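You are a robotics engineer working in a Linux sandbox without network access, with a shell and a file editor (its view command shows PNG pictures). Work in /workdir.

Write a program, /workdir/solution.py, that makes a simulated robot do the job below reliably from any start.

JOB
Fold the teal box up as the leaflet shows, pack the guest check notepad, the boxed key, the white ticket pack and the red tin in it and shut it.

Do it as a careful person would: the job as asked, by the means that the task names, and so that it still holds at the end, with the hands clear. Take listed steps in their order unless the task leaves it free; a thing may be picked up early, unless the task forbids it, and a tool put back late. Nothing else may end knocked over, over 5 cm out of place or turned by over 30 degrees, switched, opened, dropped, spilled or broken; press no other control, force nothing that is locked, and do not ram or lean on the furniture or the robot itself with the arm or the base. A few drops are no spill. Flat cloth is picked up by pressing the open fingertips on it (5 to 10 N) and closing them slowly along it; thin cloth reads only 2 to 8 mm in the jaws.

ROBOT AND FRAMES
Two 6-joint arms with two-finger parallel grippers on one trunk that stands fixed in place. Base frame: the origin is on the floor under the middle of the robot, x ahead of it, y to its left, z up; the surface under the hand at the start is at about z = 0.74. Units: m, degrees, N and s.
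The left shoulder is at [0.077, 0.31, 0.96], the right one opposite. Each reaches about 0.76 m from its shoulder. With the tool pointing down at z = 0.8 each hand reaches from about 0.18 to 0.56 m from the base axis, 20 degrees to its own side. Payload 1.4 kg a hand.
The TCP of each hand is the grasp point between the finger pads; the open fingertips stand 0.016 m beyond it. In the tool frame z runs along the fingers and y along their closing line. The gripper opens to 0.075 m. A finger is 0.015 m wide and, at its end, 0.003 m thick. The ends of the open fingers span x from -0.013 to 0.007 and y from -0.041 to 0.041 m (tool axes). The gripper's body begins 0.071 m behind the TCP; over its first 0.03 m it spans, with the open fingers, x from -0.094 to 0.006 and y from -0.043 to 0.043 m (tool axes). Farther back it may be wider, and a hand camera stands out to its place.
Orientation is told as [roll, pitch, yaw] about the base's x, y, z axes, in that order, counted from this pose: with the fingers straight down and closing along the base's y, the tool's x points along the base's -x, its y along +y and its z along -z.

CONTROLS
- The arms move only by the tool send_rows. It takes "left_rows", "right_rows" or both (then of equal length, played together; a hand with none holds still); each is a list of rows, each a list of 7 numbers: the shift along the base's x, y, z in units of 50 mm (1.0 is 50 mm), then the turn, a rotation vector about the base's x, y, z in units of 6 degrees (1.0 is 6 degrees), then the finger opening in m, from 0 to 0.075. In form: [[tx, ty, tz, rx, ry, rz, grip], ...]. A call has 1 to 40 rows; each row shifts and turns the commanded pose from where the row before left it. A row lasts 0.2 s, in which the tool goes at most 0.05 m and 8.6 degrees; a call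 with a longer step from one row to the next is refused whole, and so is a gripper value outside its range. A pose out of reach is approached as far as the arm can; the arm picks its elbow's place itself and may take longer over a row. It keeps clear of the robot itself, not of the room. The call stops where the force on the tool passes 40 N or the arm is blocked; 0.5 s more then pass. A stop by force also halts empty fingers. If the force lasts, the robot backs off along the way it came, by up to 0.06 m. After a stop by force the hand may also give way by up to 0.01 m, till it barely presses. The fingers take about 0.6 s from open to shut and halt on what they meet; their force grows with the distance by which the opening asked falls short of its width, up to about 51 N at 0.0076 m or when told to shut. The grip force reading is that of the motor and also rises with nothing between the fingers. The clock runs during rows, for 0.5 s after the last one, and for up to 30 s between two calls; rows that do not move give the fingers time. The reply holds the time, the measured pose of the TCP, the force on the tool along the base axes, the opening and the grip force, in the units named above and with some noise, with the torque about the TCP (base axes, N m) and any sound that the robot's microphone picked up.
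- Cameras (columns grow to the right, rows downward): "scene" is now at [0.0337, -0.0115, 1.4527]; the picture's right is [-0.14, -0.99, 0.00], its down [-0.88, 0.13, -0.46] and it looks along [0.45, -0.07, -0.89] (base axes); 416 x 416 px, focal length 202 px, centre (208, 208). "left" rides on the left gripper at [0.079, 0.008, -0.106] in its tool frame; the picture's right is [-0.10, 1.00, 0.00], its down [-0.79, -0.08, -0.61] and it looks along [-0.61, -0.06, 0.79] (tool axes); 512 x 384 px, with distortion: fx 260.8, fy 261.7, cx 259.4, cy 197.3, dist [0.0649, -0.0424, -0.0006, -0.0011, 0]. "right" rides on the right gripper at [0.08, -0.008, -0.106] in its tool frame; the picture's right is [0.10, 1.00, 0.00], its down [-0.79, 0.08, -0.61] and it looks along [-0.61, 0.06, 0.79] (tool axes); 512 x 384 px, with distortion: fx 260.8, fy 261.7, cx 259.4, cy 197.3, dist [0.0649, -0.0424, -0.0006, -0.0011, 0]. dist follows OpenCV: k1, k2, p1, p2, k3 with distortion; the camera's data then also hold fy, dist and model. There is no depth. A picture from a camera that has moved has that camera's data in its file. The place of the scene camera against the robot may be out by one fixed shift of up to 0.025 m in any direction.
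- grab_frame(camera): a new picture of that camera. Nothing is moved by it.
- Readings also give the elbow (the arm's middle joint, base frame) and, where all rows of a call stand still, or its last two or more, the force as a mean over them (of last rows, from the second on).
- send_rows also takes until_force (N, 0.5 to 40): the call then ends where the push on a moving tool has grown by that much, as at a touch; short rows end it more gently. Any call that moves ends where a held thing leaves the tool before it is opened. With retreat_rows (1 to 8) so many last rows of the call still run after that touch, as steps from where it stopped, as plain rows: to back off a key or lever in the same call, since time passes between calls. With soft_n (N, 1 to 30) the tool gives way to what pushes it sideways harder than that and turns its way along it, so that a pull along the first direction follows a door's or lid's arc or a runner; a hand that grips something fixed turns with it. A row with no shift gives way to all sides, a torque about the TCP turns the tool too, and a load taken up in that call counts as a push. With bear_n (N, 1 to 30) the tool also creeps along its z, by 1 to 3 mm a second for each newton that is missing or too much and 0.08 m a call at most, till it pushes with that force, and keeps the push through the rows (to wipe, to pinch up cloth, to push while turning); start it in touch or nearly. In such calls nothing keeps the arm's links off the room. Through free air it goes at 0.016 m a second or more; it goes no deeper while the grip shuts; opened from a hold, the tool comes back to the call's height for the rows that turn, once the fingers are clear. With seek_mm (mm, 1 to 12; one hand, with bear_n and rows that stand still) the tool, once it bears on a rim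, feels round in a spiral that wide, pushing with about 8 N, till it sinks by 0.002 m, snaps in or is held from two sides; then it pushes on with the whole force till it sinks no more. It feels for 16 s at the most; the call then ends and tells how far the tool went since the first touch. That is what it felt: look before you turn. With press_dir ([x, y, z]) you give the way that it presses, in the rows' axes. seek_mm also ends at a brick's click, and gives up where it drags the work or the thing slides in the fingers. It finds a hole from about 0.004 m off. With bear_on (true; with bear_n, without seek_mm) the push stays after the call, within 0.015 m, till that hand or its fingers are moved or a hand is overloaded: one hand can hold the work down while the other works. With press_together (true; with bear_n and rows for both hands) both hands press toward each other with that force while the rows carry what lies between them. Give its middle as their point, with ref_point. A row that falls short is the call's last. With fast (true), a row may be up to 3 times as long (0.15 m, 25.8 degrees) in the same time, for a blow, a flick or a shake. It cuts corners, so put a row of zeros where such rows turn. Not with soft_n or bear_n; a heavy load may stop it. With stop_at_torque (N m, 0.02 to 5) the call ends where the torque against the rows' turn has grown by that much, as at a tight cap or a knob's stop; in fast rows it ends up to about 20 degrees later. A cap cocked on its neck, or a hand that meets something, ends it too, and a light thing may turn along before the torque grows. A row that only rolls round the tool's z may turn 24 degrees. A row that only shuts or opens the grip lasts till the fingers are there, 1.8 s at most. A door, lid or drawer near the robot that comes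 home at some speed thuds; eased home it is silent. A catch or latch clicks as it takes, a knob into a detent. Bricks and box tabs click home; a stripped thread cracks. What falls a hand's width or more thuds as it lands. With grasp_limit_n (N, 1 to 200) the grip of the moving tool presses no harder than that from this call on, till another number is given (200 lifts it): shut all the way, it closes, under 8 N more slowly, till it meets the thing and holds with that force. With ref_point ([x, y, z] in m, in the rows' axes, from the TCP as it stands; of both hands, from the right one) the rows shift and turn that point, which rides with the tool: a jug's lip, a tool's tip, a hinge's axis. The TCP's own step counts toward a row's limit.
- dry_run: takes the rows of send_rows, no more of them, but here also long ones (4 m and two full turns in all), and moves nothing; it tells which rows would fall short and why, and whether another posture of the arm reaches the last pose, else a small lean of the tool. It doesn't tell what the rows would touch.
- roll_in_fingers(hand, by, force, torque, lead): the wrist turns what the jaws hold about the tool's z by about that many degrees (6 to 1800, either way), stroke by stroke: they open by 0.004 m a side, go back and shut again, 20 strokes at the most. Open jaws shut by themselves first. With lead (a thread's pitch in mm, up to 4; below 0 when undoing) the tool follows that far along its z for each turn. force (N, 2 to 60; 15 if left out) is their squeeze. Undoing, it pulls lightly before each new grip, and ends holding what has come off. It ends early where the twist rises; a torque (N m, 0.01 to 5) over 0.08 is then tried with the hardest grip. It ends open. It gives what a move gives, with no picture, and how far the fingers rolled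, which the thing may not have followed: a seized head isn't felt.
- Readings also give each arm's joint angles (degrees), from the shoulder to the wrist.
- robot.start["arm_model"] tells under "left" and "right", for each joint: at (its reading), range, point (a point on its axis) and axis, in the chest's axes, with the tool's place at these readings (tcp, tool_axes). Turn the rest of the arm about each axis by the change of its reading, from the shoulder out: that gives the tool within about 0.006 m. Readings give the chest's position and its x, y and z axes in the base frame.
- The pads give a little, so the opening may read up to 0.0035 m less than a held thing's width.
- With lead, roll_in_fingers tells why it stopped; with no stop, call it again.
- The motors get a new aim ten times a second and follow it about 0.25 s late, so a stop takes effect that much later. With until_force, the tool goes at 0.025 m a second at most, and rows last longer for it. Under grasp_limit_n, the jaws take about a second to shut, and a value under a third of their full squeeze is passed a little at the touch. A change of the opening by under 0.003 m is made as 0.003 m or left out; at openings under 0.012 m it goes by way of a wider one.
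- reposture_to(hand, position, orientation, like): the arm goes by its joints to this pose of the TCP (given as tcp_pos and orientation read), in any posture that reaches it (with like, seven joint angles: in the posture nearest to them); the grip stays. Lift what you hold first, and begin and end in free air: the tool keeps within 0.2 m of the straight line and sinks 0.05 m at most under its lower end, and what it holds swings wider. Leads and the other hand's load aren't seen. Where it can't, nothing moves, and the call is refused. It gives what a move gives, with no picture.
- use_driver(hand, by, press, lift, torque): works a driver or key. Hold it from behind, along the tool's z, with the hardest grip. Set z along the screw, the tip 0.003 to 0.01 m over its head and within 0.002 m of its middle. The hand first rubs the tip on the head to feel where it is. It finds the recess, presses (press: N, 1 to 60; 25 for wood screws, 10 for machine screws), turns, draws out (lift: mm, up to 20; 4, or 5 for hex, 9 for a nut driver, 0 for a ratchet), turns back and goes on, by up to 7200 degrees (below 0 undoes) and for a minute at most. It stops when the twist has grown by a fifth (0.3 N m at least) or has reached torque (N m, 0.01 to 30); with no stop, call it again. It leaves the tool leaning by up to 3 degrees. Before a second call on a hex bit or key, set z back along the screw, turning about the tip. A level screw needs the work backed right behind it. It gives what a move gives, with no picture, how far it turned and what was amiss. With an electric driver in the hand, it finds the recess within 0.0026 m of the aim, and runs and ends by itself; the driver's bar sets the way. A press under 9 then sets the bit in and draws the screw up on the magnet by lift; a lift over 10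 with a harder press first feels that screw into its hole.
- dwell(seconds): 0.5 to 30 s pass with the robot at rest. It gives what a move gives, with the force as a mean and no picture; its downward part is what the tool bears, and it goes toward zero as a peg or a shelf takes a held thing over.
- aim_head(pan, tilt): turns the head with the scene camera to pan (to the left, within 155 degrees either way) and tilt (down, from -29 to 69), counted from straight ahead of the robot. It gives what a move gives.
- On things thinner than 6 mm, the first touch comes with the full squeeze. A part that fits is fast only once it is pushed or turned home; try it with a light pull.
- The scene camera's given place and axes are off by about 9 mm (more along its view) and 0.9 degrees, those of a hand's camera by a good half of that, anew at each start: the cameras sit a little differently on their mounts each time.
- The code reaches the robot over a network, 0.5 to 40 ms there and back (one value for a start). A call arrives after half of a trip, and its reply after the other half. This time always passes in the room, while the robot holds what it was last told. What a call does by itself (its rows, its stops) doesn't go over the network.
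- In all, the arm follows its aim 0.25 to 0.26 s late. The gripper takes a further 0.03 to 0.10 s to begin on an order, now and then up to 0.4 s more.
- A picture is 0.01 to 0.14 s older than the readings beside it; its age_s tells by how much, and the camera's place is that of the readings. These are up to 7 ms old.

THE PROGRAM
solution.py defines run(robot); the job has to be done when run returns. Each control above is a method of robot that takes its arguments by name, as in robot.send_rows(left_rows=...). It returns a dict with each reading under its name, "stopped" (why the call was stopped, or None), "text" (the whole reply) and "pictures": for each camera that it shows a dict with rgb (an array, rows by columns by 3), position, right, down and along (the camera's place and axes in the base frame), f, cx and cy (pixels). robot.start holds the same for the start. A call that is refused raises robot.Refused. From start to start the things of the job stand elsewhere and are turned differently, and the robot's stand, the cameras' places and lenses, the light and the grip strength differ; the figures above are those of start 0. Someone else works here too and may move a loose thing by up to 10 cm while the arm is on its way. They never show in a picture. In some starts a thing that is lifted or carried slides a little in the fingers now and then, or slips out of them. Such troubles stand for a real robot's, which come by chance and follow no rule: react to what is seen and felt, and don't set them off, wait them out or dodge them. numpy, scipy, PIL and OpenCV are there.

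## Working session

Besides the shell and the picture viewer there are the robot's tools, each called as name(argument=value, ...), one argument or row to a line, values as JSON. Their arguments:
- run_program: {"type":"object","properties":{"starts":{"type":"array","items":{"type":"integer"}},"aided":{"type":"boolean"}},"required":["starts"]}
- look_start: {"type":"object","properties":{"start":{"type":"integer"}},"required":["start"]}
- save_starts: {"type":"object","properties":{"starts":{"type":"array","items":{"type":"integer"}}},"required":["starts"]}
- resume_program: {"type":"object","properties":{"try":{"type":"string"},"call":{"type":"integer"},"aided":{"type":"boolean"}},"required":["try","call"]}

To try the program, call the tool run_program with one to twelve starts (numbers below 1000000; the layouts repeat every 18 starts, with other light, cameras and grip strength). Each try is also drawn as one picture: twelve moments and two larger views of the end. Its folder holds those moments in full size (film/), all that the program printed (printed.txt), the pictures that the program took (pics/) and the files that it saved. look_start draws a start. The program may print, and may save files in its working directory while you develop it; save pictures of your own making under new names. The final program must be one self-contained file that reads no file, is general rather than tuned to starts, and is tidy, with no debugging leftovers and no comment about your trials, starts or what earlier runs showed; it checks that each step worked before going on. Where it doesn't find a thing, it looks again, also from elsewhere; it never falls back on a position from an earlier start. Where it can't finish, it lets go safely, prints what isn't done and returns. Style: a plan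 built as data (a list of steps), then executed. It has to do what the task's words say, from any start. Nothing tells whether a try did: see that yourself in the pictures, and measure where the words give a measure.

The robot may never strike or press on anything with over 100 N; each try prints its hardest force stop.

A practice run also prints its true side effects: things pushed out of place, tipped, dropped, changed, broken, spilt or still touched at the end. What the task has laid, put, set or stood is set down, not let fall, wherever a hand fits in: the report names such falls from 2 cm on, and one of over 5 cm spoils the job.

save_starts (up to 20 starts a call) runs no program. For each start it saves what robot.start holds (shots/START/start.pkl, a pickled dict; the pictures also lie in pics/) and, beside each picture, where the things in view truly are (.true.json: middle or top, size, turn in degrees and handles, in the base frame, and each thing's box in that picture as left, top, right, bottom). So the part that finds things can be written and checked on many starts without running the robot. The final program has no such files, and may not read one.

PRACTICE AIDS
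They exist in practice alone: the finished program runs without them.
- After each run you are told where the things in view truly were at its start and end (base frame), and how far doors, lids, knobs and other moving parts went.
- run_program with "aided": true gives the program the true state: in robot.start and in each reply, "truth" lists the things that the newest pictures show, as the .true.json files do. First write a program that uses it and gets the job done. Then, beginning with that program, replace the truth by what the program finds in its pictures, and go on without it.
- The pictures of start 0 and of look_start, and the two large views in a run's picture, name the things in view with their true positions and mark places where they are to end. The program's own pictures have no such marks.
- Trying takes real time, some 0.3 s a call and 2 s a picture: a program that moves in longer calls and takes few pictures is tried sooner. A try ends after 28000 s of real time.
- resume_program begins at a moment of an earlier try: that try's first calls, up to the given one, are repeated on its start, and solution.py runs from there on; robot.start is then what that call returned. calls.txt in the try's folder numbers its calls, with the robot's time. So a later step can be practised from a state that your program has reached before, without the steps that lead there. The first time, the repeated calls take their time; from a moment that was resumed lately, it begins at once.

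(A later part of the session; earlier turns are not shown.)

```bash
cd /workdir; cat src/kin.py src/body.py src/cam.py src/box.py
```

```text
import contextlib
import functools
import itertools
import re

import numpy as np
import cv2
from scipy import ndimage
from scipy.optimize import least_squares
from scipy.spatial import ConvexHull
from scipy.spatial.transform import Rotation as Rot

HANDS = ('left', 'right')
SIDE = {'left': 1.0, 'right': -1.0}
DOWN = np.diag([-1.0, 1.0, -1.0])
EX, EY, EZ = np.eye(3)
TABLE = 0.74


def unit(v):
    v = np.asarray(v, float)
    return v / np.linalg.norm(v)


def rot(axis, deg):
    return Rot.from_rotvec(unit(axis) * np.radians(deg)).as_matrix()


def frame(R=None, p=(0, 0, 0)):
    T = np.eye(4)
    if R is not None:
        T[:3, :3] = R
    T[:3, 3] = p
    return T


def inv(T):
    return frame(T[:3, :3].T, -T[:3, :3].T @ T[:3, 3])


def apply(T, pts):
    return np.asarray(pts, float) @ T[:3, :3].T + T[:3, 3]


def apply_all(frames, pts):
    """Each of the points in each of the frames."""
    return pts @ np.swapaxes(frames[..., :3, :3], -1, -2) + frames[..., None, :3, 3]


def about(axis, point, deg):
    R = rot(axis, deg)
    return frame(R, np.asarray(point) - R @ point)


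def shifted(T, d):
    return frame(T[:3, :3], T[:3, 3] + d)


def turn_between(A, B):
    return np.degrees(Rot.from_matrix(B[:3, :3] @ A[:3, :3].T).as_rotvec())


def blend(A, B, s):
    R = Rot.from_rotvec(np.radians(turn_between(A, B)) * s).as_matrix() @ A[:3, :3]
    return frame(R, A[:3, 3] + s * (B[:3, 3] - A[:3, 3]))


def axes(z, x):
    """Tool axes with the fingers along z and the camera side toward x."""
    z = unit(z)
    x = unit(np.asarray(x, float) - z * np.dot(x, z))
    return np.column_stack([x, np.cross(z, x), z])


# Arm geometry with the joints, counted from the elbow-square posture, at zero.
UPPER, FORE, WRIST, TCP_FROM_WRIST = 0.264, np.array([0.245, 0.06]), 0.074, np.array([0.044, 0, 0.1663])
Q_ZERO = np.array([0, 0, 90, 90, 90, 0.0])
Q_RANGE = np.array([[-148, 173], [-88, 118], [22, 175], [-88, 88], [2, 178], [-118, 118.0]])


def joint_lines(hand):
    s = SIDE[hand]
    points = np.array([[.06, .3 * s, .92], [.08, .3 * s, .96], [.08, .3 * s, 1.224],
                       [.325, .3 * s, 1.284], [.325, .3 * s, 1.21], [.325, .3 * s, 1.21]])
    return points, np.array([-s * EZ, EY, EY, EY, s * EX, s * EZ])


def link_frames(hand, q):
    T, out = np.eye(4), []
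    for p, a, d in zip(*joint_lines(hand), np.asarray(q) - Q_ZERO):
        T = T @ about(a, p, d)
        out.append(T)
    return out


def forward(hand, q):
    return link_frames(hand, q)[-1] @ frame(DOWN, [.281, .3 * SIDE[hand], 1.0437])


def inverse(hand, T):
    """Joint angles for tool poses, in degrees. Beyond its reach the elbow is given as more than straight."""
    s = SIDE[hand]
    x, y, z = np.moveaxis(T[..., :3, 3] - T[..., :3, :3] @ TCP_FROM_WRIST - [.06, .3 * s, .96], -1, 0)
    pan = np.arctan2(y, x)
    M = np.moveaxis(T[..., :3, :3] @ DOWN, (-2, -1), (0, 1))
    ahead, across = np.cos(pan) * M[0] + np.sin(pan) * M[1], np.cos(pan) * M[1] - np.sin(pan) * M[0]
    pitch, roll, spin = np.arctan2(ahead[2], M[2, 2]), -np.arcsin(np.clip(across[2], -1, 1)), np.arctan2(across[0], across[1])
    r, z = np.hypot(x, y) - 0.02 + WRIST * np.sin(pitch), z + WRIST * np.cos(pitch)
    d, fore = np.hypot(r, z), np.hypot(*FORE)
    upper = np.arctan2(r, z) - np.arccos(np.clip((UPPER ** 2 + d * d - fore ** 2) / (2 * UPPER * d), -1, 1))
    bend = np.arccos(np.clip((d * d - UPPER ** 2 - fore ** 2) / (2 * UPPER * fore), -1, 1)) - np.arctan2(*FORE)
    bend = bend - 10 * np.maximum(d - UPPER - fore, 0)
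    return np.degrees(np.stack([-s * pan, upper, bend, pitch - upper - bend, s * roll, s * spin], -1)) + Q_ZERO


def level(x, y, yaw):
    """A frame that lies on the table."""
    return frame(rot(EZ, yaw), [x, y, TABLE])


def yaw_of(T):
    return np.degrees(np.arctan2(T[1, 0], T[0, 0]))


OPEN, TIP = 0.075, 0.016
FINGER_PARTS = 8
STIFFNESS = np.array([80, 80, 80, 10, 10, 10.0])


def tip_pose(R, point, y=0.0):
    """The tool pose that has the end of the fingers, y off their middle, at a point."""
    return frame(R, np.asarray(point) - R @ np.array([0, y, TIP]))


def loaded(hand, T, force, spot=(0, 0, TIP)):
    """The pose to ask for so that the soft arm, standing at T, presses there with a spot of its hand."""
    q, point = inverse(hand, T), apply(T, spot)
    torques = [np.dot(F[:3, :3] @ axis, np.cross(point - apply(F, hub), force))
               for F, hub, axis in zip(link_frames(hand, q), *joint_lines(hand))]
    give = np.degrees(torques / STIFFNESS)
    return forward(hand, q + give / max(1, abs(give).max() / 11)) @ inv(forward(hand, q)) @ T


def joint_room(hand, T, offsets=0.0):
    """By about how many degrees poses keep within the arm's limits and off the robot's own trunk."""
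    q = inverse(hand, T) - offsets
    camera = apply_all(T, np.array([[.085, 0, -.115]]))[..., 0, :2] - [.06, .3 * SIDE[hand]]
    limits = np.minimum(q - Q_RANGE[:, 0], Q_RANGE[:, 1] - q).min(-1)
    return np.min([limits, 77 - q[..., 0], 300 * (np.linalg.norm(camera, axis=-1) - .115)], 0)


def block(xs, ys, zs):
    return np.array([[x, y, z] for x in xs for y in ys for z in zs])


def hand_parts(gap):
    """Corners of the convex parts of a hand, in its tool frame."""
    slices = [(.016, -.005, .003), (0, -.016, .0045), (-.025, -.041, .012), (-.05, -.062, .026), (-.069, -.062, .026)]
    fingers = [np.vstack([block((x, .007), (s * gap / 2, s * (gap / 2 + thick)), (z,)) for z, x, thick in pair])
               for s in (-1, 1) for pair in zip(slices, slices[1:])]
    return fingers + [block((-.094, .007), (-.045, .045), (-.069, -.10)), block((-.08, -.008), (-.036, .036), (-.10, -.2)),
                      block((-.01, .075), (-.012, .012), (-.11, -.135)), block((.062, .102), (-.03, .03), (-.095, -.135))]


def arm_parts(hand, q, gap):
    """Corners of the convex parts of a whole arm, in the base frame."""
    links, (points, _) = link_frames(hand, q), joint_lines(hand)
    shoulder, elbow, wrist, _, hub = (apply(links[j], points[j]) for j in (1, 2, 3, 4, 5))
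    motor = apply(links[3], points[4] + [.07, 0, 0])
    ball = np.vstack([np.eye(3), -np.eye(3), block((-.6, .6), (-.6, .6), (-.6, .6))])
    rods = [np.vstack([a + ball * r, b + ball * r])
            for a, b, r in ((shoulder, elbow, .055), (elbow, wrist, .06), (wrist, hub, .05), (hub, motor, .045))]
    return [apply(forward(hand, q), part) for part in hand_parts(gap)] + rods


HAND_OUTLINE = np.vstack([block((0,), (-.04, .04), (TIP,)), block((-.094, .007), (-.045, .045), (-.069,)),
                          block((.102,), (-.03, .03), (-.095, -.135)), block((-.08,), (-.036, .036), (-.2,))])


@functools.lru_cache(None)
def hand_faces(gap):
    return [ConvexHull(part).equations for part in hand_parts(gap)]


def hand_clearance(T, gap, points):
    """About how far the hand keeps from a cloud of points."""
    P = apply(inv(T), points)
    P = P[np.linalg.norm(P - [0, 0, -.09], axis=1) < .17]
    return min((P @ E[:, :3].T + E[:, 3]).max(1).min() for E in hand_faces(round(gap, 3))) if len(P) else .03


def clear_of(points, poses, gap):
    """By how many millimetres the hand keeps off the points, and its body off the table, in all these poses."""
    return 1000 * min(min(hand_clearance(T, gap, points), apply(T, HAND_OUTLINE[2:])[:, 2].min() - TABLE - .012) for T in poses)


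class View:
    """A picture with its lens, the place of its camera and the pixels that the arms leave free."""

    def __init__(self, pic):
        self.rgb = np.ascontiguousarray(pic['rgb'])
        self.f = np.array([pic['f'], pic.get('fy') or pic['f']], float)
        self.c = np.array([pic['cx'], pic['cy']], float) - 0.5
        self.dist = np.zeros(5) if pic.get('dist') is None else np.array(pic['dist'], float)
        R = np.column_stack([pic['right'], pic['down'], pic['along']])
        self.T = frame(Rot.from_matrix(R).as_matrix(), pic['position'])
        self.free = np.zeros(self.rgb.shape[:2], np.uint8)
        self.free[2:-2, 2:-2] = 1
        self.smooth = cv2.GaussianBlur(self.rgb.astype(np.float32), (0, 0), 0.7)
        r, g, b = np.moveaxis(self.smooth, 2, 0)
        self.teal = (g + b - 2 * r) / (r + g + b + 20)
        self.light = np.log(g + 10)

    def pixels(self, P):
        """Pixels of points given in the camera's own axes."""
        z = np.maximum(P[..., 2], 1e-3)
        x, y = np.clip(P[..., 0] / z, -30, 30), np.clip(P[..., 1] / z, -30, 30)
        k1, k2, p1, p2, k3 = self.dist
        r2 = np.minimum(x * x + y * y, 2.0)
        g = 1 + r2 * (k1 + r2 * (k2 + r2 * k3))
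        u = np.stack([x * g + 2 * p1 * x * y + p2 * (r2 + 2 * x * x), y * g + p1 * (r2 + 2 * y * y) + 2 * p2 * x * y], -1)
        return np.where(P[..., 2:] > 1e-3, u * self.f + self.c, -1e4)

    def project(self, pts):
        return self.pixels(apply(inv(self.T), pts))

    def hide(self, parts, margin):
        """Marks the pixels that convex bodies cover as not free."""
        for part in parts:
            P = apply(inv(self.T), part)
            near, far = P[P[:, 2] <= .02], P[P[:, 2] > .02]
            if len(far):
                cuts = [a + (b - a) * (.02 - a[2]) / (b[2] - a[2]) for a in near for b in far]
                hull = cv2.convexHull(self.pixels(np.vstack([far, *cuts])).astype(np.int32))
                cv2.fillConvexPoly(self.free, hull, 0)
                cv2.polylines(self.free, [hull], True, 0, 2 * margin)


def sample(image, uv):
    uv = uv.astype(np.float32)
    return cv2.remap(image, uv[..., 0], uv[..., 1], cv2.INTER_LINEAR)


def grid(T, xs, ys):
    """Points of a frame's plane: rows along its x, columns along its y."""
    X, Y = np.meshgrid(xs, ys, indexing='ij')
    return apply(T, np.stack([X, Y, 0 * X], -1))


# The box, in its own frame: origin under the middle of the floor panel, y toward the lid, z up.
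CARD = 0.002
HX, HY, WALL = 0.101, 0.0745, 0.055
EAR_Y, EAR_END = 0.0722, 0.1313
LID_Y, LID_END, LID_X = 0.1297, 0.2716, 0.0973
TOP_Y, INNER_Y, INNER_END = -0.1296, -0.134, -0.1873
WING_X, FLAP_END = 0.1455, 0.3195


def _panels():
    """name: (parent, point on the crease, axis of the crease, outline as it lies flat)."""
    def strip(x0, y0, x1, y1):
        return [(-x0, y0), (x0, y0), (x1, y1), (-x1, y1)]
    P = {'floor': (None, (0, 0), EZ, strip(HX, -HY, HX, HY)),
         'front': ('floor', (0, -HY), -EX, strip(HX, -HY, HX, TOP_Y)),
         'top': ('front', (0, TOP_Y), -EX, strip(.099, TOP_Y, .099, INNER_Y)),
         'inner': ('top', (0, INNER_Y), -EX, strip(.0985, INNER_Y, .0955, INNER_END)),
         'back': ('floor', (0, HY), EX, strip(HX, HY, HX, LID_Y)),
         'lid': ('back', (0, LID_Y), EX, strip(LID_X, LID_Y, LID_X, LID_END)),
         'flap': ('lid', (0, LID_END), EX, strip(.094, LID_END, .081, FLAP_END))}
    wing = [(LID_X, .1335), (.1135, .1405), (.126, .1535), (.137, .170), (WING_X, .189), (WING_X, .2487), (LID_X, .2675)]
    ear = [(.1035, EAR_Y), (.1545, EAR_Y), (.1545, .113), (.144, EAR_END), (.1035, EAR_END)]
    for s, n in ((-1, '-'), (1, '+')):
        P['side' + n] = ('floor', (s * HX, 0), -s * EY, [(s * HX, -EAR_Y), (s * .156, -EAR_Y), (s * .156, EAR_Y), (s * HX, EAR_Y)])
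        P['wing' + n] = ('lid', (s * LID_X, 0), -s * EY, [(s * x, y) for x, y in wing])
        for t, e in ((-1, 'front ear'), (1, 'back ear')):
            P[e + n] = ('side' + n, (0, t * EAR_Y), t * EX, [(s * x, t * y) for x, y in ear])
    return {name: (parent, np.array([*point, CARD / 2]), axis, np.array(outline))
            for name, (parent, point, axis, outline) in P.items()}


PANELS = _panels()
NAMES = list(PANELS)


def carried_by(name):
    """The creases between a panel and the floor."""
    return [] if name == 'floor' else [name] + carried_by(PANELS[name][0])


def depth_inside(outline, xy):
    """How far points lie inside a convex outline; below zero outside it."""
    along = np.roll(outline, -1, 0) - outline
    inward = np.column_stack([-along[:, 1], along[:, 0]]) / np.linalg.norm(along, axis=1)[:, None]
    inward *= np.sign(np.dot(outline.mean(0) - outline[0], inward[0]))
    return (xy @ inward.T - (outline * inward).sum(1)).min(-1)


class Box:
    """Where the box lies and how far each of its creases is bent."""

    def __init__(self, T, angles=None):
        self.T = T
        self.angles = dict.fromkeys(NAMES[1:], 0.0) if angles is None else dict(angles)
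        self.frames = {'floor': T}
        for name, (parent, point, axis, _) in list(PANELS.items())[1:]:
            self.frames[name] = self.frames[parent] @ about(axis, point, self.angles[name])

    def bent(self, angles):
        return Box(self.T, {**self.angles, **angles})

    def at(self, T):
        return Box(T, self.angles)

    def corners(self, name):
        outline = PANELS[name][3]
        return apply(self.frames[name], np.column_stack([outline, np.full(len(outline), CARD / 2)]))

    def hides(self, eye, pts, slack=0.004):
        """Which points have card between them and the eye."""
        hidden = np.zeros(len(pts), bool)
        far = np.linalg.norm(pts - eye, axis=1)
        for name, F in self.frames.items():
            e, P = apply(inv(F), eye), apply(inv(F), pts)
            s = (CARD / 2 - e[2]) / (P[:, 2] - e[2] + 1e-12)
            hidden |= (s > 0) & ((1 - s) * far > slack) & (depth_inside(PANELS[name][3], e[:2] + s[:, None] * (P - e)[:, :2]) > 0)
        return hidden
```

```bash
cd /workdir; cat src/fit.py src/table.py src/rig.py
```

```text
def _rim():
    """Points along the outlines of the panels: panel, place, outward normal, and whether it is a crease."""
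    rows = []
    for k, (name, (_, _, _, outline)) in enumerate(PANELS.items()):
        for a, b in zip(outline, np.roll(outline, -1, 0)):
            count = int(np.linalg.norm(b - a) / .005)
            normal = unit([b[1] - a[1], a[0] - b[0]])
            normal *= np.sign(np.dot(a - outline.mean(0), normal))
            for p in a + np.outer((np.arange(count) + .5) / max(count, 1), b - a):
                beyond = [n for n in NAMES if depth_inside(PANELS[n][3], p + normal * .0005) > 0]
                if not beyond or beyond[0] == PANELS[name][0]:
                    rows.append((k, [*p, 0], [*normal, 0], bool(beyond)))
    return [np.array(column) for column in zip(*rows)]


RIM_PANEL, RIM_POINT, RIM_NORMAL, RIM_CREASE = _rim()
RIM_MOVED = np.array([[n in carried_by(name) for n in NAMES[1:]] for name in NAMES])[RIM_PANEL]


def rim_points(box, names=NAMES, above=-1.0):
    """Where the rims of these panels are, as far as they are higher over the table than that."""
    F = np.array([box.frames[n] for n in NAMES])[RIM_PANEL]
    P = np.einsum('nij,nj->ni', F[:, :3, :3], RIM_POINT) + F[:, :3, 3]
    return P[np.isin(RIM_PANEL, [NAMES.index(n) for n in names]) & (P[:, 2] > TABLE + above)]


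def rim_in_view(view, box):
    """The rim points that the picture should show: number, place, pixel, outward direction in the picture."""
    F = np.array([box.frames[n] for n in NAMES])[RIM_PANEL]
    eye, up = view.T[:3, 3], F[:, :3, 2]
    face = np.sign(((eye - F[:, :3, 3]) * up).sum(1))[:, None]
    P = np.einsum('nij,nj->ni', F[:, :3, :3], RIM_POINT) + F[:, :3, 3] + up * (1 + face) * CARD / 2
    N = np.einsum('nij,nj->ni', F[:, :3, :3], RIM_NORMAL)
    uv = view.project(P)
    level = np.array([0] + [abs(box.angles[n]) < 12 for n in NAMES[1:]], bool)[RIM_PANEL]
    k = np.flatnonzero((sample(view.free, uv[None])[0] > 0) & (~RIM_CREASE | (level & (face[:, 0] > 0))))
    k = k[~box.hides(eye, P[k])]
    P, N, up, face, uv = P[k], N[k], up[k], face[k], uv[k]
    along = view.project(P + .001 * np.cross(N, up)) - uv
    out = np.column_stack([-along[:, 1], along[:, 0]]) / (np.linalg.norm(along, axis=1)[:, None] + 1e-9)
    cut_shows = ((eye - P) * N).sum(1)[:, None] > 0
    out *= np.sign(((view.project(P + .001 * (N - .5 * cut_shows * face * up)) - uv) * out).sum(1))[:, None]
    return k, P, uv, out


def profiles(image, uv, out, steps):
    """The picture along short lines across an edge, averaged a little along it."""
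    S = uv[:, None] + out[:, None] * steps[:, None]
    along = np.column_stack([-out[:, 1], out[:, 0]])[:, None]
    return np.mean([sample(image, S + k * along).astype(np.float32) for k in (-1.2, 0, 1.2)], 0)


def peaks(response, steps, reach):
    """For each line the offset of its best peak near the middle, and the peak's height."""
    inner = response[:, 1:-1]
    is_peak = (inner >= response[:, :-2]) & (inner >= response[:, 2:]) & (abs(steps[1:-1]) <= reach)
    j = (np.minimum(inner, 4) * is_peak * np.exp(-(steps[1:-1] / reach) ** 2)).argmax(1) + 1
    n = np.arange(len(j))
    a, b, c = response[n, j - 1], response[n, j], response[n, j + 1]
    return steps[j] + .5 * np.clip(.5 * (a - c) / (a - 2 * b + c - 1e-9), -.5, .5), b * is_peak[n, j - 1]


def rim_offsets(view, k, uv, out, reach):
    """By how many pixels the picture's edges lie outside the model's, and which were found."""
    steps = np.arange(-reach - 4, reach + 4.1, .5)
    teal, light, free = (profiles(image, uv, out, steps) for image in (view.teal, view.light, view.free))
    cut = -ndimage.gaussian_filter1d(teal, 2, order=1) / .012 * (ndimage.maximum_filter1d(teal, 11) > .22)
    crease = ndimage.gaussian_filter1d(light, 2.5, order=2) / .0012 * (ndimage.minimum_filter1d(teal, 13) > .15)
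    response = np.where(RIM_CREASE[k, None], crease * (reach <= 5), cut) * (ndimage.minimum_filter1d(free, 7) > .9)
    offset, height = peaks(response, steps, reach)
    return offset, height > 1


def twist(x):
    return frame(Rot.from_rotvec(x[3:6]).as_matrix(), x[:3])


def untwist(T):
    return np.r_[T[:3, 3], Rot.from_matrix(T[:3, :3]).as_rotvec()]


def rim_slopes(view, box, k, P, uv, out):
    """How the rim points move across their edges with the box's pose and with each crease."""
    G = np.stack([((view.project(P + 1e-4 * e) - uv) * out).sum(1) / 1e-4 for e in np.eye(3)], 1)
    R = box.T[:3, :3]
    bends = [(np.cross(box.frames[n][:3, :3] @ PANELS[n][2], P - apply(box.frames[n], PANELS[n][1])) * G).sum(1) for n in NAMES[1:]]
    return np.hstack([G @ R, np.cross(P - box.T[:3, 3], G) @ R, np.column_stack(bends) * RIM_MOVED[k]])


def fit_box(views, start, pose_sigma, angle_sigma, reaches):
    """Draws the model onto the edges in the pictures. Gives it, the share of its rim that was met, and the information."""
    sigma = np.r_[pose_sigma[:3], np.radians(pose_sigma[3:]), np.radians([angle_sigma.get(n, .01) for n in NAMES[1:]])]
    x, box, share, info = np.zeros(len(sigma)), start, 0.0, np.zeros((len(sigma),) * 2)
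    for reach in reaches:
        slopes, offsets, expected = [], [], 0
        for view in views:
            k, P, uv, out = rim_in_view(view, box)
            if len(k) > 3:
                offset, found = rim_offsets(view, k, uv, out, reach)
                slopes.append(rim_slopes(view, box, k, P, uv, out)[found])
                offsets.append(offset[found])
                expected += np.sum(~RIM_CREASE[k] | found)
        if not slopes:
            return start, 0.0, 0 * info
        J, r, step = np.vstack(slopes), np.concatenate(offsets), 0 * x
        for scale in np.maximum(reach * np.array([.5, .3, .2, .15]), .5):
            weight = 1 / (scale ** 2 + (r - J @ step) ** 2) ** 2 * scale ** 2 / 4
            info = J.T @ (J * weight[:, None])
            step = np.linalg.solve(info + np.diag(sigma ** -2), J.T @ (weight * r) - x / sigma ** 2)
        x += step
        box = Box(start.T @ twist(x), {n: start.angles[n] + d for n, d in zip(NAMES[1:], np.degrees(x[6:]))})
        share = np.sum(abs(r - J @ step) < 1.2) / max(expected, 40)
    return box, share, info


def place_by_outline(view, box, turns, span, cell=0.004):
    """Lays the box's outline over the teal patch in the picture, as both fall on the table."""
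    n, m = int((span + .42) / cell), int(.42 / cell)
    middle, eye = np.array([*box.T[:2, 3], TABLE + CARD]), view.T[:3, 3]
    steps = np.arange(-n, n + 1) * cell
    uv = view.project(grid(frame(None, middle), steps, steps))
    votes = np.clip((sample(view.teal, uv) - .2) * 10, -1, 1) * sample(view.free, uv)
    best = (-np.inf, box)
    for turn in turns:
        turned = box.at(about(EZ, middle, turn) @ box.T)
        shape = np.zeros((2 * m + 1,) * 2, np.uint8)
        for name in NAMES:
            P = turned.corners(name) - eye
            P = eye + P * (middle[2] - eye[2]) / np.minimum(P[:, 2:], -.02) - middle
            cv2.fillConvexPoly(shape, np.round((P[:, 1::-1] / cell + m) * 8).astype(np.int32), 1, shift=3)
        match = cv2.matchTemplate(votes.astype(np.float32), shape.astype(np.float32), cv2.TM_CCORR)
        i, j = np.unravel_index(match.argmax(), match.shape)
        score = match[i, j] * cell ** 2
        if score > best[0]:
            best = (score, box.at(shifted(turned.T, np.array([i + m - n, j + m - n, 0]) * cell)))
    return best[1], best[0]


THICK = .016
NOTEPAD, KEY, TICKETS, TIN = 'guest check notepad', 'boxed key', 'white ticket pack', 'red tin'
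SIZES = {NOTEPAD: (.108, .054), KEY: (.146, .038), TICKETS: (.064, .032), TIN: (.04, .04)}

# Colours as (brightness, red, blue) against the table's mat, on a log scale: the least and the most of each.
LOOKS = {NOTEPAD: [((-.5, -.24, .16), (.7, -.07, .32)), ((.3, -.2, .1), (.7, -.03, .3))],
         KEY: [((-1.2, .08, -.12), (-.25, .2, .05)), ((-1.0, .1, -.4), (-.1, .22, -.1))],
         TICKETS: [((.05, .05, .01), (.7, .17, .11)), ((-.2, .12, .01), (.4, .28, .1))],
         TIN: [((-.9, .33, -.7), (.1, .95, .02))],
         'mat': [((-1.1, -.03, -.03), (.25, .025, .03))],
         'card': [((-1.5, -1.3, -.1), (.5, -.35, .2))],
         'wood': [((0, .14, -.4), (.6, .26, -.1))],
         'grey': [((-.3, -.03, .09), (.5, .04, .16)), ((-2.5, -.05, -.05), (-1.2, .05, .15))]}


def tones(rgb, mat):
    c = np.log((rgb + 8) / (mat + 8))
    return np.stack([c.mean(-1), c[..., 0] - c[..., 1], c[..., 2] - c[..., 1]], -1)


def unlike(tone, kind):
    """How far colours lie outside those of a kind of thing."""
    return np.min([np.linalg.norm((tone - np.clip(tone, *ends)) / (.15, .035, .04), axis=-1) for ends in LOOKS[kind]], 0)


def mat_colour(views, box):
    """The commonest colour round the far part of the flat box."""
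    P = grid(box.T, np.arange(-.22, .22, .008), np.arange(-.25, .38, .008)).reshape(-1, 3)
    depth = np.max([depth_inside(PANELS[n][3], apply(inv(box.T), P)[:, :2]) for n in NAMES], 0)
    P = P[None, (depth < -.015) & (depth > -.06) & (P[:, 0] > box.T[0, 3] - .04)]
    colours = np.vstack([sample(v.smooth, uv)[(sample(v.free, uv) > 0) & (sample(v.teal, uv) < .15)] for v in views for uv in [v.project(P)]])
    tone = tones(colours, 0) / (.3, .04, .04)
    alike = np.linalg.norm(tone[::10, None] - tone, axis=2) < 1
    return np.median(colours[alike[alike.sum(1).argmax()]], 0)


def footprint(name, T, margin=0.0):
    length, width = np.array(SIZES[name]) / 2 + margin
    return apply(T, [(-length, -width, 0), (length, -width, 0), (length, width, 0), (-length, width, 0)])


def find_thing(view, mat, name, middle, span, cell, allowed=None):
    """The place, at the height of the middle and within a span of it, that looks most like a thing, and how much so."""
    length, width = SIZES[name]
    reach = int((np.hypot(length, width) / 2 + .016) / cell)
    steps = np.arange(-int(span / cell) - reach, int(span / cell) + reach + 1) * cell
    P = grid(frame(None, middle + THICK * EZ), steps, steps)
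    uv = view.project(P)
    blur = .003 / cell * (view.camera in HANDS)
    tone, free = tones(ndimage.gaussian_filter(sample(view.smooth, uv), (blur, blur, 0)), mat), sample(view.free, uv)
    far = {kind: unlike(tone, kind) for kind in LOOKS}
    votes = np.clip(np.min([far[kind] for kind in LOOKS if kind != name], 0) - 1.5 * far[name], -1, 1) * free
    ground = np.clip(2 - np.minimum(far['mat'], far['card']), 0, 1) * free - np.maximum(votes, 0)
    P = P[reach:-reach, reach:-reach] - THICK * EZ
    barred = 0 if allowed is None else 9 * ~allowed(P)
    near = np.arange(-reach, reach + 1) * cell
    best = (-np.inf, None)
    for yaw in (0,) if name == TIN else range(0, 180, 3):
        x, y, _ = np.moveaxis(abs(grid(frame(rot(EZ, -yaw)), near, near)), -1, 0)
        outside = np.hypot(x, y) - width / 2 if name == TIN else np.maximum(x - length / 2, y - width / 2)
        face, ring = np.clip(.5 - outside / cell, 0, 1), (outside > .004) & (outside < .014)
        match = sum(cv2.matchTemplate(image.astype(np.float32), (mask / mask.sum()).astype(np.float32), cv2.TM_CCORR)
                    for image, mask in ((votes, face), (ground * .7, ring))) - barred
        i, j = np.unravel_index(match.argmax(), match.shape)
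        if match[i, j] > best[0]:
            best = (match[i, j], frame(rot(EZ, yaw), P[i, j]))
    return best[::-1]


class Table:
    """The table top as one picture from above shows it: its edges, and what stands on it and has to be kept clear of."""
    CELL, CORNER, SHAPE = .005, np.array([0, -.95, TABLE]), (200, 310)

    def __init__(self, view, mat, box):
        self.cells = grid(frame(None, self.CORNER), *(np.arange(n) * self.CELL for n in self.SHAPE))
        uv = view.project(self.cells)
        tone = tones(sample(view.smooth, uv), mat)
        even = np.linalg.norm([ndimage.gaussian_gradient_magnitude(tone[..., k], .7) / most for k, most in enumerate((.05, .025, .025))], axis=0) < 1
        labels, _ = ndimage.label(ndimage.binary_opening(even & (unlike(tone, 'mat') < 1) & (sample(view.free, uv) > 0), np.ones((3, 3))))
        self.blank = self.distance([box.corners(n) for n in NAMES])
        self.bare = np.isin(labels, labels[(self.blank < .03) & (labels > 0)])
        self.front = np.percentile(self.cells[self.bare, 0], .3) - .015
        self.left = np.percentile(self.cells[self.bare, 1], 99.7) + .015
        self.mark_obstacles({})

    def distance(self, outlines):
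        mask = np.ones(self.SHAPE, np.uint8)
        for outline in outlines:
            cv2.fillConvexPoly(mask, np.round((outline - self.CORNER)[:, 1::-1] / self.CELL).astype(np.int32), 0)
        return ndimage.distance_transform_edt(mask) * self.CELL

    def read(self, field, points):
        i, j = np.moveaxis(np.clip((points - self.CORNER)[..., :2] / self.CELL + .5, 0, np.subtract(self.SHAPE, 1)).astype(int), -1, 0)
        return field[i, j]

    def inset(self, points):
        """How far points lie inside the near and the left edge."""
        return np.minimum(points[..., 0] - self.front, self.left - points[..., 1])

    def mark_obstacles(self, things):
        """All that is neither mat nor part of the job is in the way: low at the front of the table, tall at its back."""
        ours = (self.blank < .015) | (self.distance([footprint(name, T) for name, T in things.items()]) < .025 if things else False)
        taken = ndimage.binary_opening(~ndimage.binary_dilation(self.bare) & ~ours & (self.inset(self.cells) > .025), np.ones((5, 5)))
        tall = taken & (self.cells[..., 0] > self.front + .33)
        self.clutter = ndimage.binary_opening(taken, np.ones((18, 18)))
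        self.low, self.tall = ((ndimage.distance_transform_edt(~mask) - 1) * self.CELL for mask in (taken, tall))

    def clearance(self, points):
        """How far points keep from the obstacles. The tall ones lean back a little."""
        height = points[..., 2] - TABLE
        return np.minimum(np.maximum(self.read(self.low, points), height - .05),
                          np.maximum(self.read(self.tall, points - .15 * height[..., None] * EX), height - .28))


class Failed(Exception):
    """A step that did not come off."""


class Rig:
    """The two arms and the cameras. Its poses are real ones: the motors' readings put right by the calibration."""

    def __init__(self, robot):
        self.robot = robot
        self.reply = robot.start
        self.table, self.head, self.clicks = None, None, 0
        self.forget_calibration()
        self.aim = {h: self.read_pose(h) for h in HANDS}
        self.grip = {h: float(np.clip(self.gap(h), 0, OPEN)) for h in HANDS}

    def forget_calibration(self):
        self.offsets = {h: np.zeros(6) for h in HANDS}
        self.mounts = {camera: np.eye(4) for camera in (*HANDS, 'scene')}

    def call(self, control, **arguments):
        try:
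            self.reply = {**self.reply, 'stopped': None, 'heard': '', **getattr(self.robot, control)(**arguments)}
        except self.robot.Refused as refusal:
            raise Failed(f'{control} was refused: {refusal}') from None
        self.clicks += str(self.reply['heard']).count('click')
        return self.reply

    def gap(self, hand):
        return self.reply[hand + '_finger_gap']

    def force(self, hand):
        return np.array(self.reply[hand + '_contact_force'])

    def torque(self, hand):
        return np.array(self.reply[hand + '_wrist_torque'])

    def read_pose(self, hand):
        R = Rot.from_euler('xyz', self.reply[hand + '_orientation'], degrees=True).as_matrix()
        return frame(R @ DOWN, self.reply[hand + '_tcp_pos'])

    def to_real(self, hand, T):
        return forward(hand, inverse(hand, T) + self.offsets[hand])

    def to_motor(self, hand, T):
        """The pose to ask the motors for, held within their range."""
        return forward(hand, np.clip(inverse(hand, T) - self.offsets[hand], *(Q_RANGE + (.5, -.5)).T))

    def pose(self, hand):
        return self.to_real(hand, self.read_pose(hand))

    def target(self, hand):
        return self.to_real(hand, self.aim[hand])

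    def joints(self, hand):
        return inverse(hand, self.pose(hand))

    def room(self, hand, poses):
        """By how many degrees poses keep within the arm's range, or by how many millimetres off what stands on the table."""
        room = joint_room(hand, poses, self.offsets[hand])
        if self.table is None:
            return room
        return np.minimum(room, 1000 * self.table.clearance(apply_all(poses, HAND_OUTLINE)).min(-1))

    def rows_to(self, stations, step, turn):
        """Cuts the way from the hands' aims through the stations into pieces of one row each."""
        last, rows = {h: self.aim[h] for h in stations[0]}, []
        for station in stations:
            length = max(max(np.linalg.norm(T[:3, 3] - last[h][:3, 3]) / step, np.linalg.norm(turn_between(last[h], T)) / turn)
                         for h, (T, _) in station.items())
            pieces = max(int(np.ceil(length - 1e-6)), 1)
            rows += [{h: (blend(last[h], T, (k + 1) / pieces), gap) for h, (T, gap) in station.items()} for k in range(pieces)]
            last = {h: T for h, (T, _) in station.items()}
        return rows

    def send(self, rows, options):
        """Plays rows. Gives the number of the one in which they were stopped, or None."""
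        arguments = {}
        for h in rows[0]:
            poses = [self.aim[h]] + [row[h][0] for row in rows]
            arguments[h + '_rows'] = [np.r_[(B - A)[:3, 3] / .05, turn_between(A, B) / 6, row[h][1]].tolist()
                                      for A, B, row in zip(poses, poses[1:], rows)]
        reply = self.call('send_rows', **arguments, **options)
        done = len(rows)
        if reply['stopped']:
            done = min(int(re.search(r'row (\d+)|$', reply['stopped'])[1] or done), done)
        for h, (T, gap) in rows[done - 1].items():
            self.aim[h], self.grip[h] = self.read_pose(h) if 'out of reach' in reply['text'] else T, gap
        if reply['stopped']:
            self.aim = {h: self.read_pose(h) for h in HANDS}
            return done - 1

    def move(self, paths, grip=None, step=0.04, turn=7.0, rest=0, **options):
        """Takes the hands through lists of poses, in step with each other. Tells whether they got to the end.

        A hand's grip is one opening, or one for each of its poses."""
        hands, count = {*paths, *(grip or {})}, max(map(len, paths.values()), default=1)
        ways = {h: [self.to_motor(h, T) for T in paths.get(h, ())] or [self.aim[h]] for h in HANDS}
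        gaps = {h: np.broadcast_to({**self.grip, **(grip or {})}[h], count) for h in HANDS}
        stations = [{h: (ways[h][min(i, len(ways[h]) - 1)], float(gaps[h][i])) for h in HANDS} for i in range(count)]
        rows = self.rows_to(stations + stations[-1:] * rest, step, turn)
        while rows:
            stop = self.send([{h: row[h] for h in hands} for row in rows[:40]], options)
            if stop is None:
                rows = rows[40:]
            elif 'left the tool' in self.reply['stopped']:
                hands, rows = HANDS, self.rows_to(rows[min(stop + 1, len(rows) - 1):], step, turn)
            else:
                return False
        return True

    def route(self, hand, T, height):
        """A way through free air: ease off whatever the hand presses on, straight up to a height, over by the joints, straight down."""
        pressing = np.linalg.norm((self.target(hand) - self.pose(hand))[:3, 3]) > .015
        start = self.pose(hand) if pressing else self.target(hand)
        height = min(height, max(start[2, 3], T[2, 3])) if np.linalg.norm((T - start)[:2, 3]) < .04 else height
        up, down = ([shifted(end, EZ * rise) for rise in np.linspace(0, most, int(np.ceil(most / .045)) + 1)]
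                    for end in (start, T) for most in [max(height - end[2, 3], 0)])
        a, b = (np.clip(inverse(hand, way[-1]), *Q_RANGE.T) for way in (up, down))
        count = int(max(np.abs(b - a).max() / 7, np.linalg.norm(down[-1][:3, 3] - up[-1][:3, 3]) / .035)) + 1
        s = np.linspace(0, 1, count + 1)[1:, None]

        def over(reach_first):
            share = s + reach_first * s * (1 - s) * (-1, 1, 1, 1, -1, -1)
            return [shifted(P, EZ * max(height - P[2, 3], 0)) for q in a + (b - a) * share for P in [forward(hand, q)]]

        best = max(map(over, (0, 1, -1)), key=lambda way: self.room(hand, np.array(way[:-1])).min(initial=20) if count > 1 else 0)
        return [start] * 3 * int(pressing) + up[1:] + best[:-1] + down[::-1]

    def travel(self, targets, height=TABLE + .13, **options):
        if not self.move({h: self.route(h, T, height) for h, T in targets.items()}, step=.048, turn=8.4, **options):
            raise Failed(f"an arm was stopped on its way: {self.reply['stopped']}")

    def park_pose(self, hand):
        return frame(rot(EZ, 30 * SIDE[hand]) @ DOWN, [.24, .45 * SIDE[hand], 1.0])

    def park(self, *hands):
        away = [h for h in hands if np.linalg.norm((self.target(h) - self.park_pose(h))[:3, 3]) > .03]
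        if away:
            self.travel({h: self.park_pose(h) for h in away}, height=TABLE + .19)

    def aim_head(self, pan, tilt):
        if self.head != (pan, tilt):
            self.call('aim_head', pan=pan, tilt=tilt)
            self.head = (pan, tilt)

    def look(self, camera):
        view = View(self.call('grab_frame', camera=camera)['pictures'][camera])
        view.camera, view.told = camera, view.T
        view.tool = self.read_pose(camera) if camera in HANDS else None
        view.T = self.camera_pose(view)
        for hand in HANDS:
            parts = arm_parts(hand, self.joints(hand), self.gap(hand))
            view.hide(parts[:FINGER_PARTS + 1] if hand == camera else parts, 4 if camera == 'scene' else 7)
        return view

    def camera_pose(self, view):
        if view.tool is None:
            return view.told @ self.mounts['scene']
        return self.to_real(view.camera, view.tool) @ inv(view.tool) @ view.told @ self.mounts[view.camera]
```

```bash
cd /workdir; cat src/calib.py src/job.py
```

```text
# Leans of the hand (outward, sideways, about itself) from which it looks at the flat box to learn its own errors.
SURVEY = {'right': [(0, 0, 0), (-22, 0, -85), (10, 35, -30), (-25, -30, 25), (28, -20, 70), (0, 10, 100), (-12, -40, -50)],
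          'left': [(0, 0, 0), (-15, 10, 60), (25, 30, 20), (5, -30, -25), (35, -10, -45), (10, 0, -85), (-10, 20, -20)]}
HEAD_POSES = [(-10, 60), (-25, 54), (8, 54)]


def leaning(hand, point, outward, sideways, spin):
    """Tool axes for a hand near a point, counted from the plane of its arm."""
    pan = np.degrees(np.arctan2(point[1] - .3 * SIDE[hand], point[0] - .06))
    return rot(EZ, pan) @ rot(EY, -outward) @ rot(EX, sideways) @ rot(EZ, spin) @ DOWN


def survey_pose(rig, hand, box, lean, lens):
    """A pose with that lean from which the hand's camera sees much of the box's outline, widely spread."""
    rim = apply(box.T, RIM_POINT[~RIM_CREASE])
    mount = inv(lens.tool) @ lens.told
    options = []
    for point in block(np.arange(.24, .56, .04), np.arange(-.5, .25, .05), (TABLE + .13, TABLE + .19)):
        T = frame(leaning(hand, point, *lean), point)
        if joint_room(hand, T) > 8 and rig.table.clearance(apply(T, HAND_OUTLINE)).min() > .055:
            P = apply(inv(T @ mount), rim)
            uv = lens.pixels(P)
            seen = sample(lens.free, uv[None])[0] > 0
            if seen.sum() > 30:
                options.append((np.sum(seen / np.linalg.norm(P, axis=1)) * np.linalg.det(np.cov(uv[seen].T)) ** .5, T))
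    return max(options, key=lambda option: option[0])[1] if options else None


def finger_ends(hand):
    """The points of the open fingers that the hand's camera sees as their ends."""
    return block((.0035,), np.array([-1, 1]) * (OPEN / 2 + .0021) - .001 * SIDE[hand], (.014,))


def finger_pixels(views):
    """The ends of what stays dark in all of a hand's pictures."""
    view, pixels = views[0], []
    light = np.percentile([v.smooth[..., 1] for v in views], 60, axis=0)
    for u, v in np.round(view.pixels(apply(inv(view.told) @ view.tool, finger_ends(view.camera)))).astype(int):
        patch = cv2.resize(light[v - 35:v + 35, u - 30:u + 30], None, fx=4, fy=4, interpolation=cv2.INTER_CUBIC)
        labels, _ = ndimage.label(patch < np.mean(np.percentile(patch, (3, 60))))
        rows, columns = np.nonzero(labels == np.bincount(labels[-1], minlength=2)[1:].argmax() + 1)
        end = rows < rows.min() + 20
        pixels.append([u - 30 + (columns[end].mean() - 1.5) / 4, v - 35 + (rows[end].mean() - 1.5) / 4])
    return np.array(pixels)


def sighting(view, box, turns, span):
    """The flat box as one picture has it: its pose in the camera's axes and a weight, or None."""
    rough, _ = place_by_outline(view, box, turns, span)
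    reaches = (6, 4, 3, 3, 2, 2) if view.camera == 'scene' else (20, 14, 10, 7, 5, 4, 3, 3)
    found, share, info = fit_box([view], rough, (.03, .03, .03, 4, 4, 5), {}, reaches)
    if share < .55:
        return None
    unexplained = np.diag(np.r_[[.001] * 3, [.0035] * 3] ** 2)
    spread = np.linalg.inv(info[:6, :6] + np.eye(6)) + unexplained
    return view, inv(view.T) @ found.T, np.linalg.cholesky(np.linalg.inv(spread)).T


def solve_calibration(rig, sightings, fingers, box):
    """Sets the joint offsets and camera mounts that make all sightings agree, and gives the box's place."""
    sigma = np.r_[[1.2, 1.2, 1.2, 3, 3, 3] * 2, [.005, .005, .007, .007, .007, .007] * 2,
                  [.02, .02, .02, .012, .012, .012], .2, .2, 30, .002]
    start = level(*box.T[:2, 3], yaw_of(box.T))

    def adopt(u):
        p = u * sigma
        rig.offsets = {'left': p[:6], 'right': p[6:12]}
        rig.mounts = {'left': twist(p[12:18]), 'right': twist(p[18:24]), 'scene': twist(p[24:30])}
        return start @ frame(rot(EZ, p[32]), [p[30], p[31], p[33]])

    def misfit(u):
        T = adopt(u)
        errors = [W @ untwist(inv(rig.camera_pose(view) @ seen) @ T) for view, seen, W in sightings]
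        errors += [(view.pixels(apply(inv(view.told @ rig.mounts[view.camera]) @ view.tool, finger_ends(view.camera))) - uv).ravel()
                   for view, uv in fingers]
        return np.concatenate([e / (1 + e @ e / 40) ** .25 for e in errors] + [u])

    return box.at(adopt(least_squares(misfit, np.zeros(len(sigma)), ftol=1e-4).x))


def find_blank(rig):
    for pan, tilt in HEAD_POSES:
        rig.aim_head(pan, tilt)
        seen = sighting(rig.look('scene'), Box(level(.42, -.15, 0)), range(0, 360, 4), .35)
        if seen is not None:
            return seen
    raise Failed('the flat box was not found')


def calibrate(rig):
    """Uses the flat box as the target that shows the errors of the arms and cameras. Gives the box and the pictures."""
    rig.forget_calibration()
    rig.travel({h: rig.park_pose(h) for h in HANDS}, grip=dict.fromkeys(HANDS, OPEN))
    view, place, _ = first = find_blank(rig)
    box = Box(view.T @ place)
    rig.table = Table(view, mat_colour([view], box), box)
    sightings, fingers = [first], []
    for hand in ('right', 'left'):
        views = [rig.look(hand)]
        for lean in SURVEY[hand]:
            T = survey_pose(rig, hand, box, lean, views[0])
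            if T is not None:
                rig.travel({hand: T}, rest=2)
                views.append(rig.look(hand))
                seen = sighting(views[-1], box, range(-12, 13, 3), .06)
                if seen is not None:
                    sightings.append(seen)
                    box = solve_calibration(rig, sightings, fingers, box)
        fingers.append((views[0], finger_pixels(views)))
        rig.park(hand)
    last = find_blank(rig)
    drift = untwist(inv(view.told @ place) @ last[0].told @ last[1])
    if np.hypot(*drift[:2]) > .006 or abs(drift[5]) > .025:
        raise Failed('the box moved while it was being measured')
    box = solve_calibration(rig, sightings + [last], fingers, box)
    views = {camera: [view for view, _, _ in sightings + [last] if view.camera == camera] for camera in (*HANDS, 'scene')}
    if min(len(views[hand]) for hand in HANDS) < 3:
        raise Failed('a hand camera did not make out the box')
    for view in sum(views.values(), []):
        view.T = rig.camera_pose(view)
    return box, views


HERE = np.eye(4)[None]
SPAN = {'side': WALL, 'front': WALL, 'inner': INNER_Y - INNER_END, 'wing': WING_X - LID_X, 'flap': FLAP_END - LID_END}


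def crease_frame(box, name, along=0.0):
    """Axes on a crease: x the way its panel points when flat, y along the crease, z off the panel it hangs on."""
    parent, point, axis, _ = PANELS[name]
    return box.frames[parent] @ frame(np.column_stack([np.cross(EZ, axis), -axis, EZ]), point + along * np.abs(axis))


def polar(radius, degrees):
    return radius * np.array([np.cos(np.radians(degrees)), np.sin(np.radians(degrees))])


class Stance:
    """The right hand over a crease, its jaws closing across it. Places are (outward, up) from the crease;
    side tells how far outward of the jaws' middle the fingertip lies that is meant."""

    def __init__(self, box, name, along, slant, flip):
        self.name, self.along, self.slant, self.flip = name, along, slant, flip
        self.length = SPAN[name.rstrip('+-')]
        self.anchor(box)

    def anchor(self, box):
        self.K = crease_frame(box, self.name, self.along)

    def point(self, place):
        return apply(self.K, [place[0], 0, place[1]])

    def pose(self, lean, place, side=0.0):
        R = self.K[:3, :3] @ rot(EY, -lean) @ rot(EX, self.slant) @ axes(-EZ, self.flip * EY)
        return tip_pose(R, self.point(place), self.flip * side)

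    def pressing(self, force, lean, place, side=0.0, spot=None):
        outward, up = (0, -force) if np.isscalar(force) else force
        spot = (0, self.flip * side, TIP) if spot is None else spot
        return loaded('right', self.pose(lean, place, side), self.K[:3, :3] @ [outward, 0, up], spot)

    def spanning(self, inner, outer):
        """Lean, place and opening that put the two fingertips at these places."""
        apart = np.subtract(outer, inner)
        return np.degrees(np.arctan2(apart[1], apart[0])), inner + apart / 2, min(np.linalg.norm(apart), OPEN)

    def tip(self, rig, side=0.0):
        return apply(inv(self.K) @ rig.pose('right'), [0, self.flip * side, TIP])[::2]

    def lean(self, rig):
        return self.spanning(self.tip(rig), self.tip(rig, .01))[0]


class Way:
    """One way of doing something: the hand, the poses that decide it, how awkward it is, how far the hand
    keeps off the card, and the points that it presses on, of which the first has to have the table under it."""

    def __init__(self, how, hand, poses, cost=0.0, room=np.inf, rests=()):
        self.how, self.hand, self.cost, self.room = how, hand, cost, room
        self.poses, self.rests = np.array(poses), np.array(rests)


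class Job:
    """The robot, and what it knows of the box and the things."""

    def __init__(self, robot):
        self.rig = Rig(robot)
        self.box, self.doubts = None, []
        self.mats, self.things = {}, {}

    def right(self, path=(), gap=None, **options):
        """A move of the right hand alone."""
        return self.rig.move({'right': path} if len(path) else {}, None if gap is None else {'right': gap}, **options)

    def holds_card(self, least=.0005, most=.004):
        return least < self.rig.gap('right') < most

    def expect(self, angles, *doubts):
        """Notes how the creases should stand after what comes next, and how they may stand instead."""
        self.box, self.doubts = self.box.bent(angles), doubts

    def observe(self, *cameras):
        """Finds the box again from the head and from these hands, and settles the doubts about its creases."""
        views = [self.rig.look(camera) for camera in ('scene', *cameras)]
        loose = set().union(*self.doubts)
        sigma = {n: 8 if n in loose else 3 if abs(angle) > 3 else .5 for n, angle in self.box.angles.items()}

        def fitted(start):
            return fit_box(views, start, (.015, .015, .0015, .4, .4, 5), sigma, (20, 14, 10, 7, 5, 4, 3, 3))[:2]

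        states = [self.box.bent(angles) for angles in ({}, *self.doubts)]
        for turn, span in ((12, .05), (45, .15)):
            starts = [self.box] + [place_by_outline(views[0], state, range(-turn, turn + 1, 3), span)[0] for state in (states[0], states[-1])]
            near, _ = max(map(fitted, starts), key=lambda fit: fit[1])
            fits = [fitted(state.at(near.T)) for state in states]
            best = int(np.argmax([share + .03 * (k == 0) for k, (_, share) in enumerate(fits)]))
            box, share = fits[best]
            note('observe', self, cameras, fits, best)
            if share > .42:
                seen = {n: box.angles[n] for n in loose} if best else {}
                self.box, self.doubts = self.box.bent(seen).at(level(*box.T[:2, 3], yaw_of(box.T))), ()
                return
        raise Failed('the box does not look as it should')

    def merit(self, way, moves=HERE):
        """How good a way is after each of these moves of what it works on. It is far below zero where it cannot be done."""
        poses = moves[:, None] @ way.poses
        room, cost = np.minimum(self.rig.room(way.hand, poses).min(1), way.room), way.cost
        if len(way.rests):
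            rests = apply_all(moves, way.rests)
            inset = 1000 * self.rig.table.inset(rests)
            room, cost = np.minimum(room, inset[:, 0]), cost + 4 * (inset.min(1) < 0) + 8 * (self.off_things(rests).min(1) < .02)
        stretch = np.maximum(60 - inverse(way.hand, poses)[..., 2].min(1), 0)
        return np.minimum(room, 12) - cost - stretch / 5 - 100 * (room < 0)

    def choose(self, ways, what):
        way = max(ways, key=lambda way: self.merit(way)[0], default=None)
        note('choose', self, what, way)
        if way is None or self.merit(way)[0] < -50:
            raise Failed(f'no hand gets at {what}')
        return way.how

    def places(self, yaws):
        """Places for the box on the free part of the table."""
        front = self.rig.table.front
        places = np.array([level(x, y, yaw) for x in np.arange(front + .06, front + .28, .015)
                           for y in np.arange(-.46, -.15, .02) for yaw in yaws])
        return places[self.lying_room(places) > 0]

    def rims_at(self, places):
        return apply_all(places @ inv(self.box.T), rim_points(self.box)[::3])

    def lying_room(self, places):
        """By how many millimetres the box would keep off the obstacles at these places, and far enough on the table."""
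        table = self.rig.table
        floor = apply_all(places @ inv(self.box.T), self.box.corners('floor'))
        return 1000 * np.minimum(table.clearance(self.rims_at(places)).min(1) - .008, table.inset(floor).min(1) + .04)

    def loose_things(self):
        """The things that are not in the box."""
        return {name: T for name, T in self.things.items() if not inside(self.box, T)}

    def off_things(self, points):
        """How far points keep from the loose things."""
        table = self.rig.table
        return table.read(table.distance([footprint(name, T) for name, T in self.loose_things().items()]), points)


def slide_path(start, goal):
    """The box's places on a straight slide. It turns so that its lid never points away from the robot."""
    first, last = ((yaw_of(T) + 80) % 360 - 80 for T in (start, goal))
    count = int(max(abs(last - first) / 8, np.linalg.norm(goal[:3, 3] - start[:3, 3]) / .03)) + 2
    return np.array([level(x, y, yaw) for x, y, yaw in np.linspace([*start[:2, 3], first], [*goal[:2, 3], last], count)])


def handle_ways(box):
    for name, slant, flip in itertools.product(('side-', 'side+'), (0, 15, -15), (1, -1)):
        if box.angles[name] > 60:
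            s = Stance(box, name, 0, slant, flip)
            yield Way(s, 'right', [s.pose(0, (0, .03)), s.pose(0, (0, .11))], abs(slant) / 5)


def slide(job, goal):
    """Takes the box by a side wall and slides it to a place, or as far toward it as one grip allows."""
    rig, path = job.rig, slide_path(job.box.T, goal)
    rig.park('left')
    clear_away(job, path)
    moves = path @ inv(job.box.T)
    merits = {way: np.minimum.accumulate(job.merit(way, moves)) for way in handle_ways(job.box)}
    count = max((np.sum(merit > -50) for merit in merits.values()), default=0)
    if count < 2:
        raise Failed('no hand gets at a wall to slide the box by')
    way = max(merits, key=lambda way: merits[way][count - 1])
    note('slide', job, way, path[count - 1])
    rig.travel({'right': way.poses[1]}, grip={'right': .04}, height=TABLE + .19, rest=1)
    job.observe('right')
    way.how.anchor(job.box)
    job.right([way.how.pose(0, (0, .03))], step=.025, rest=1)
    job.right(gap=0, grasp_limit_n=200, rest=2)
    if not job.holds_card():
        raise Failed('the side wall is not between the fingers')
    job.right(moves[1:count] @ way.poses[0], step=.015, turn=4, rest=2)
    job.box = job.box.at(path[count - 1])
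    job.right(gap=.035, rest=1)
    job.right([moves[count - 1] @ way.poses[1]], rest=2)
    job.observe('right')


def arrange(job, *needs):
    """Sees to it that the box lies where each need, a list of ways, can be met well, with no thing in the way."""
    origin, needs = inv(job.box.T), [[way for way in need if way.room > 0] for need in needs]

    def worth(places):
        merit = np.min([np.max([job.merit(way, places @ origin) for way in need], 0) for need in needs], 0)
        crowded = job.off_things(job.rims_at(places)).min(1) < .015
        return np.minimum(merit, 9) + np.clip(job.lying_room(places), -20, 15) / 5 - 5 * crowded

    places = job.places(range(-30, 46, 5))
    worths = worth(places)
    for _ in range(5):
        moves = inv(job.box.T) @ places
        gains = worths - worth(job.box.T[None]) - 2.5 - 8 * np.linalg.norm(moves[:, :2, 3], axis=1) - np.arccos(np.clip(moves[:, 0, 0], -1, 1))
        note('arrange', job, worth(job.box.T[None]), worths, gains, places)
        if gains.max() < 0:
            break
        slide(job, places[gains.argmax()])
    clear_away(job, [job.box.T])


def turn_lid_left(job):
    """A box that lies with its lid to the right is first turned crosswise, with the lid toward the robot."""
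    for _ in range(3):
        if abs(yaw_of(job.box.T)) < 105:
            return
        places = job.places([90])
        rooms = [min(job.lying_room(slide_path(job.box.T, place)[2:]).min(), 15) for place in places]
        inset = job.rig.table.inset(places[:, :3, 3])
        slide(job, places[np.argmax(rooms - 100 * abs(inset - .14) - 40 * abs(places[:, 1, 3] + .28))])
    raise Failed('the box would not turn round')
```

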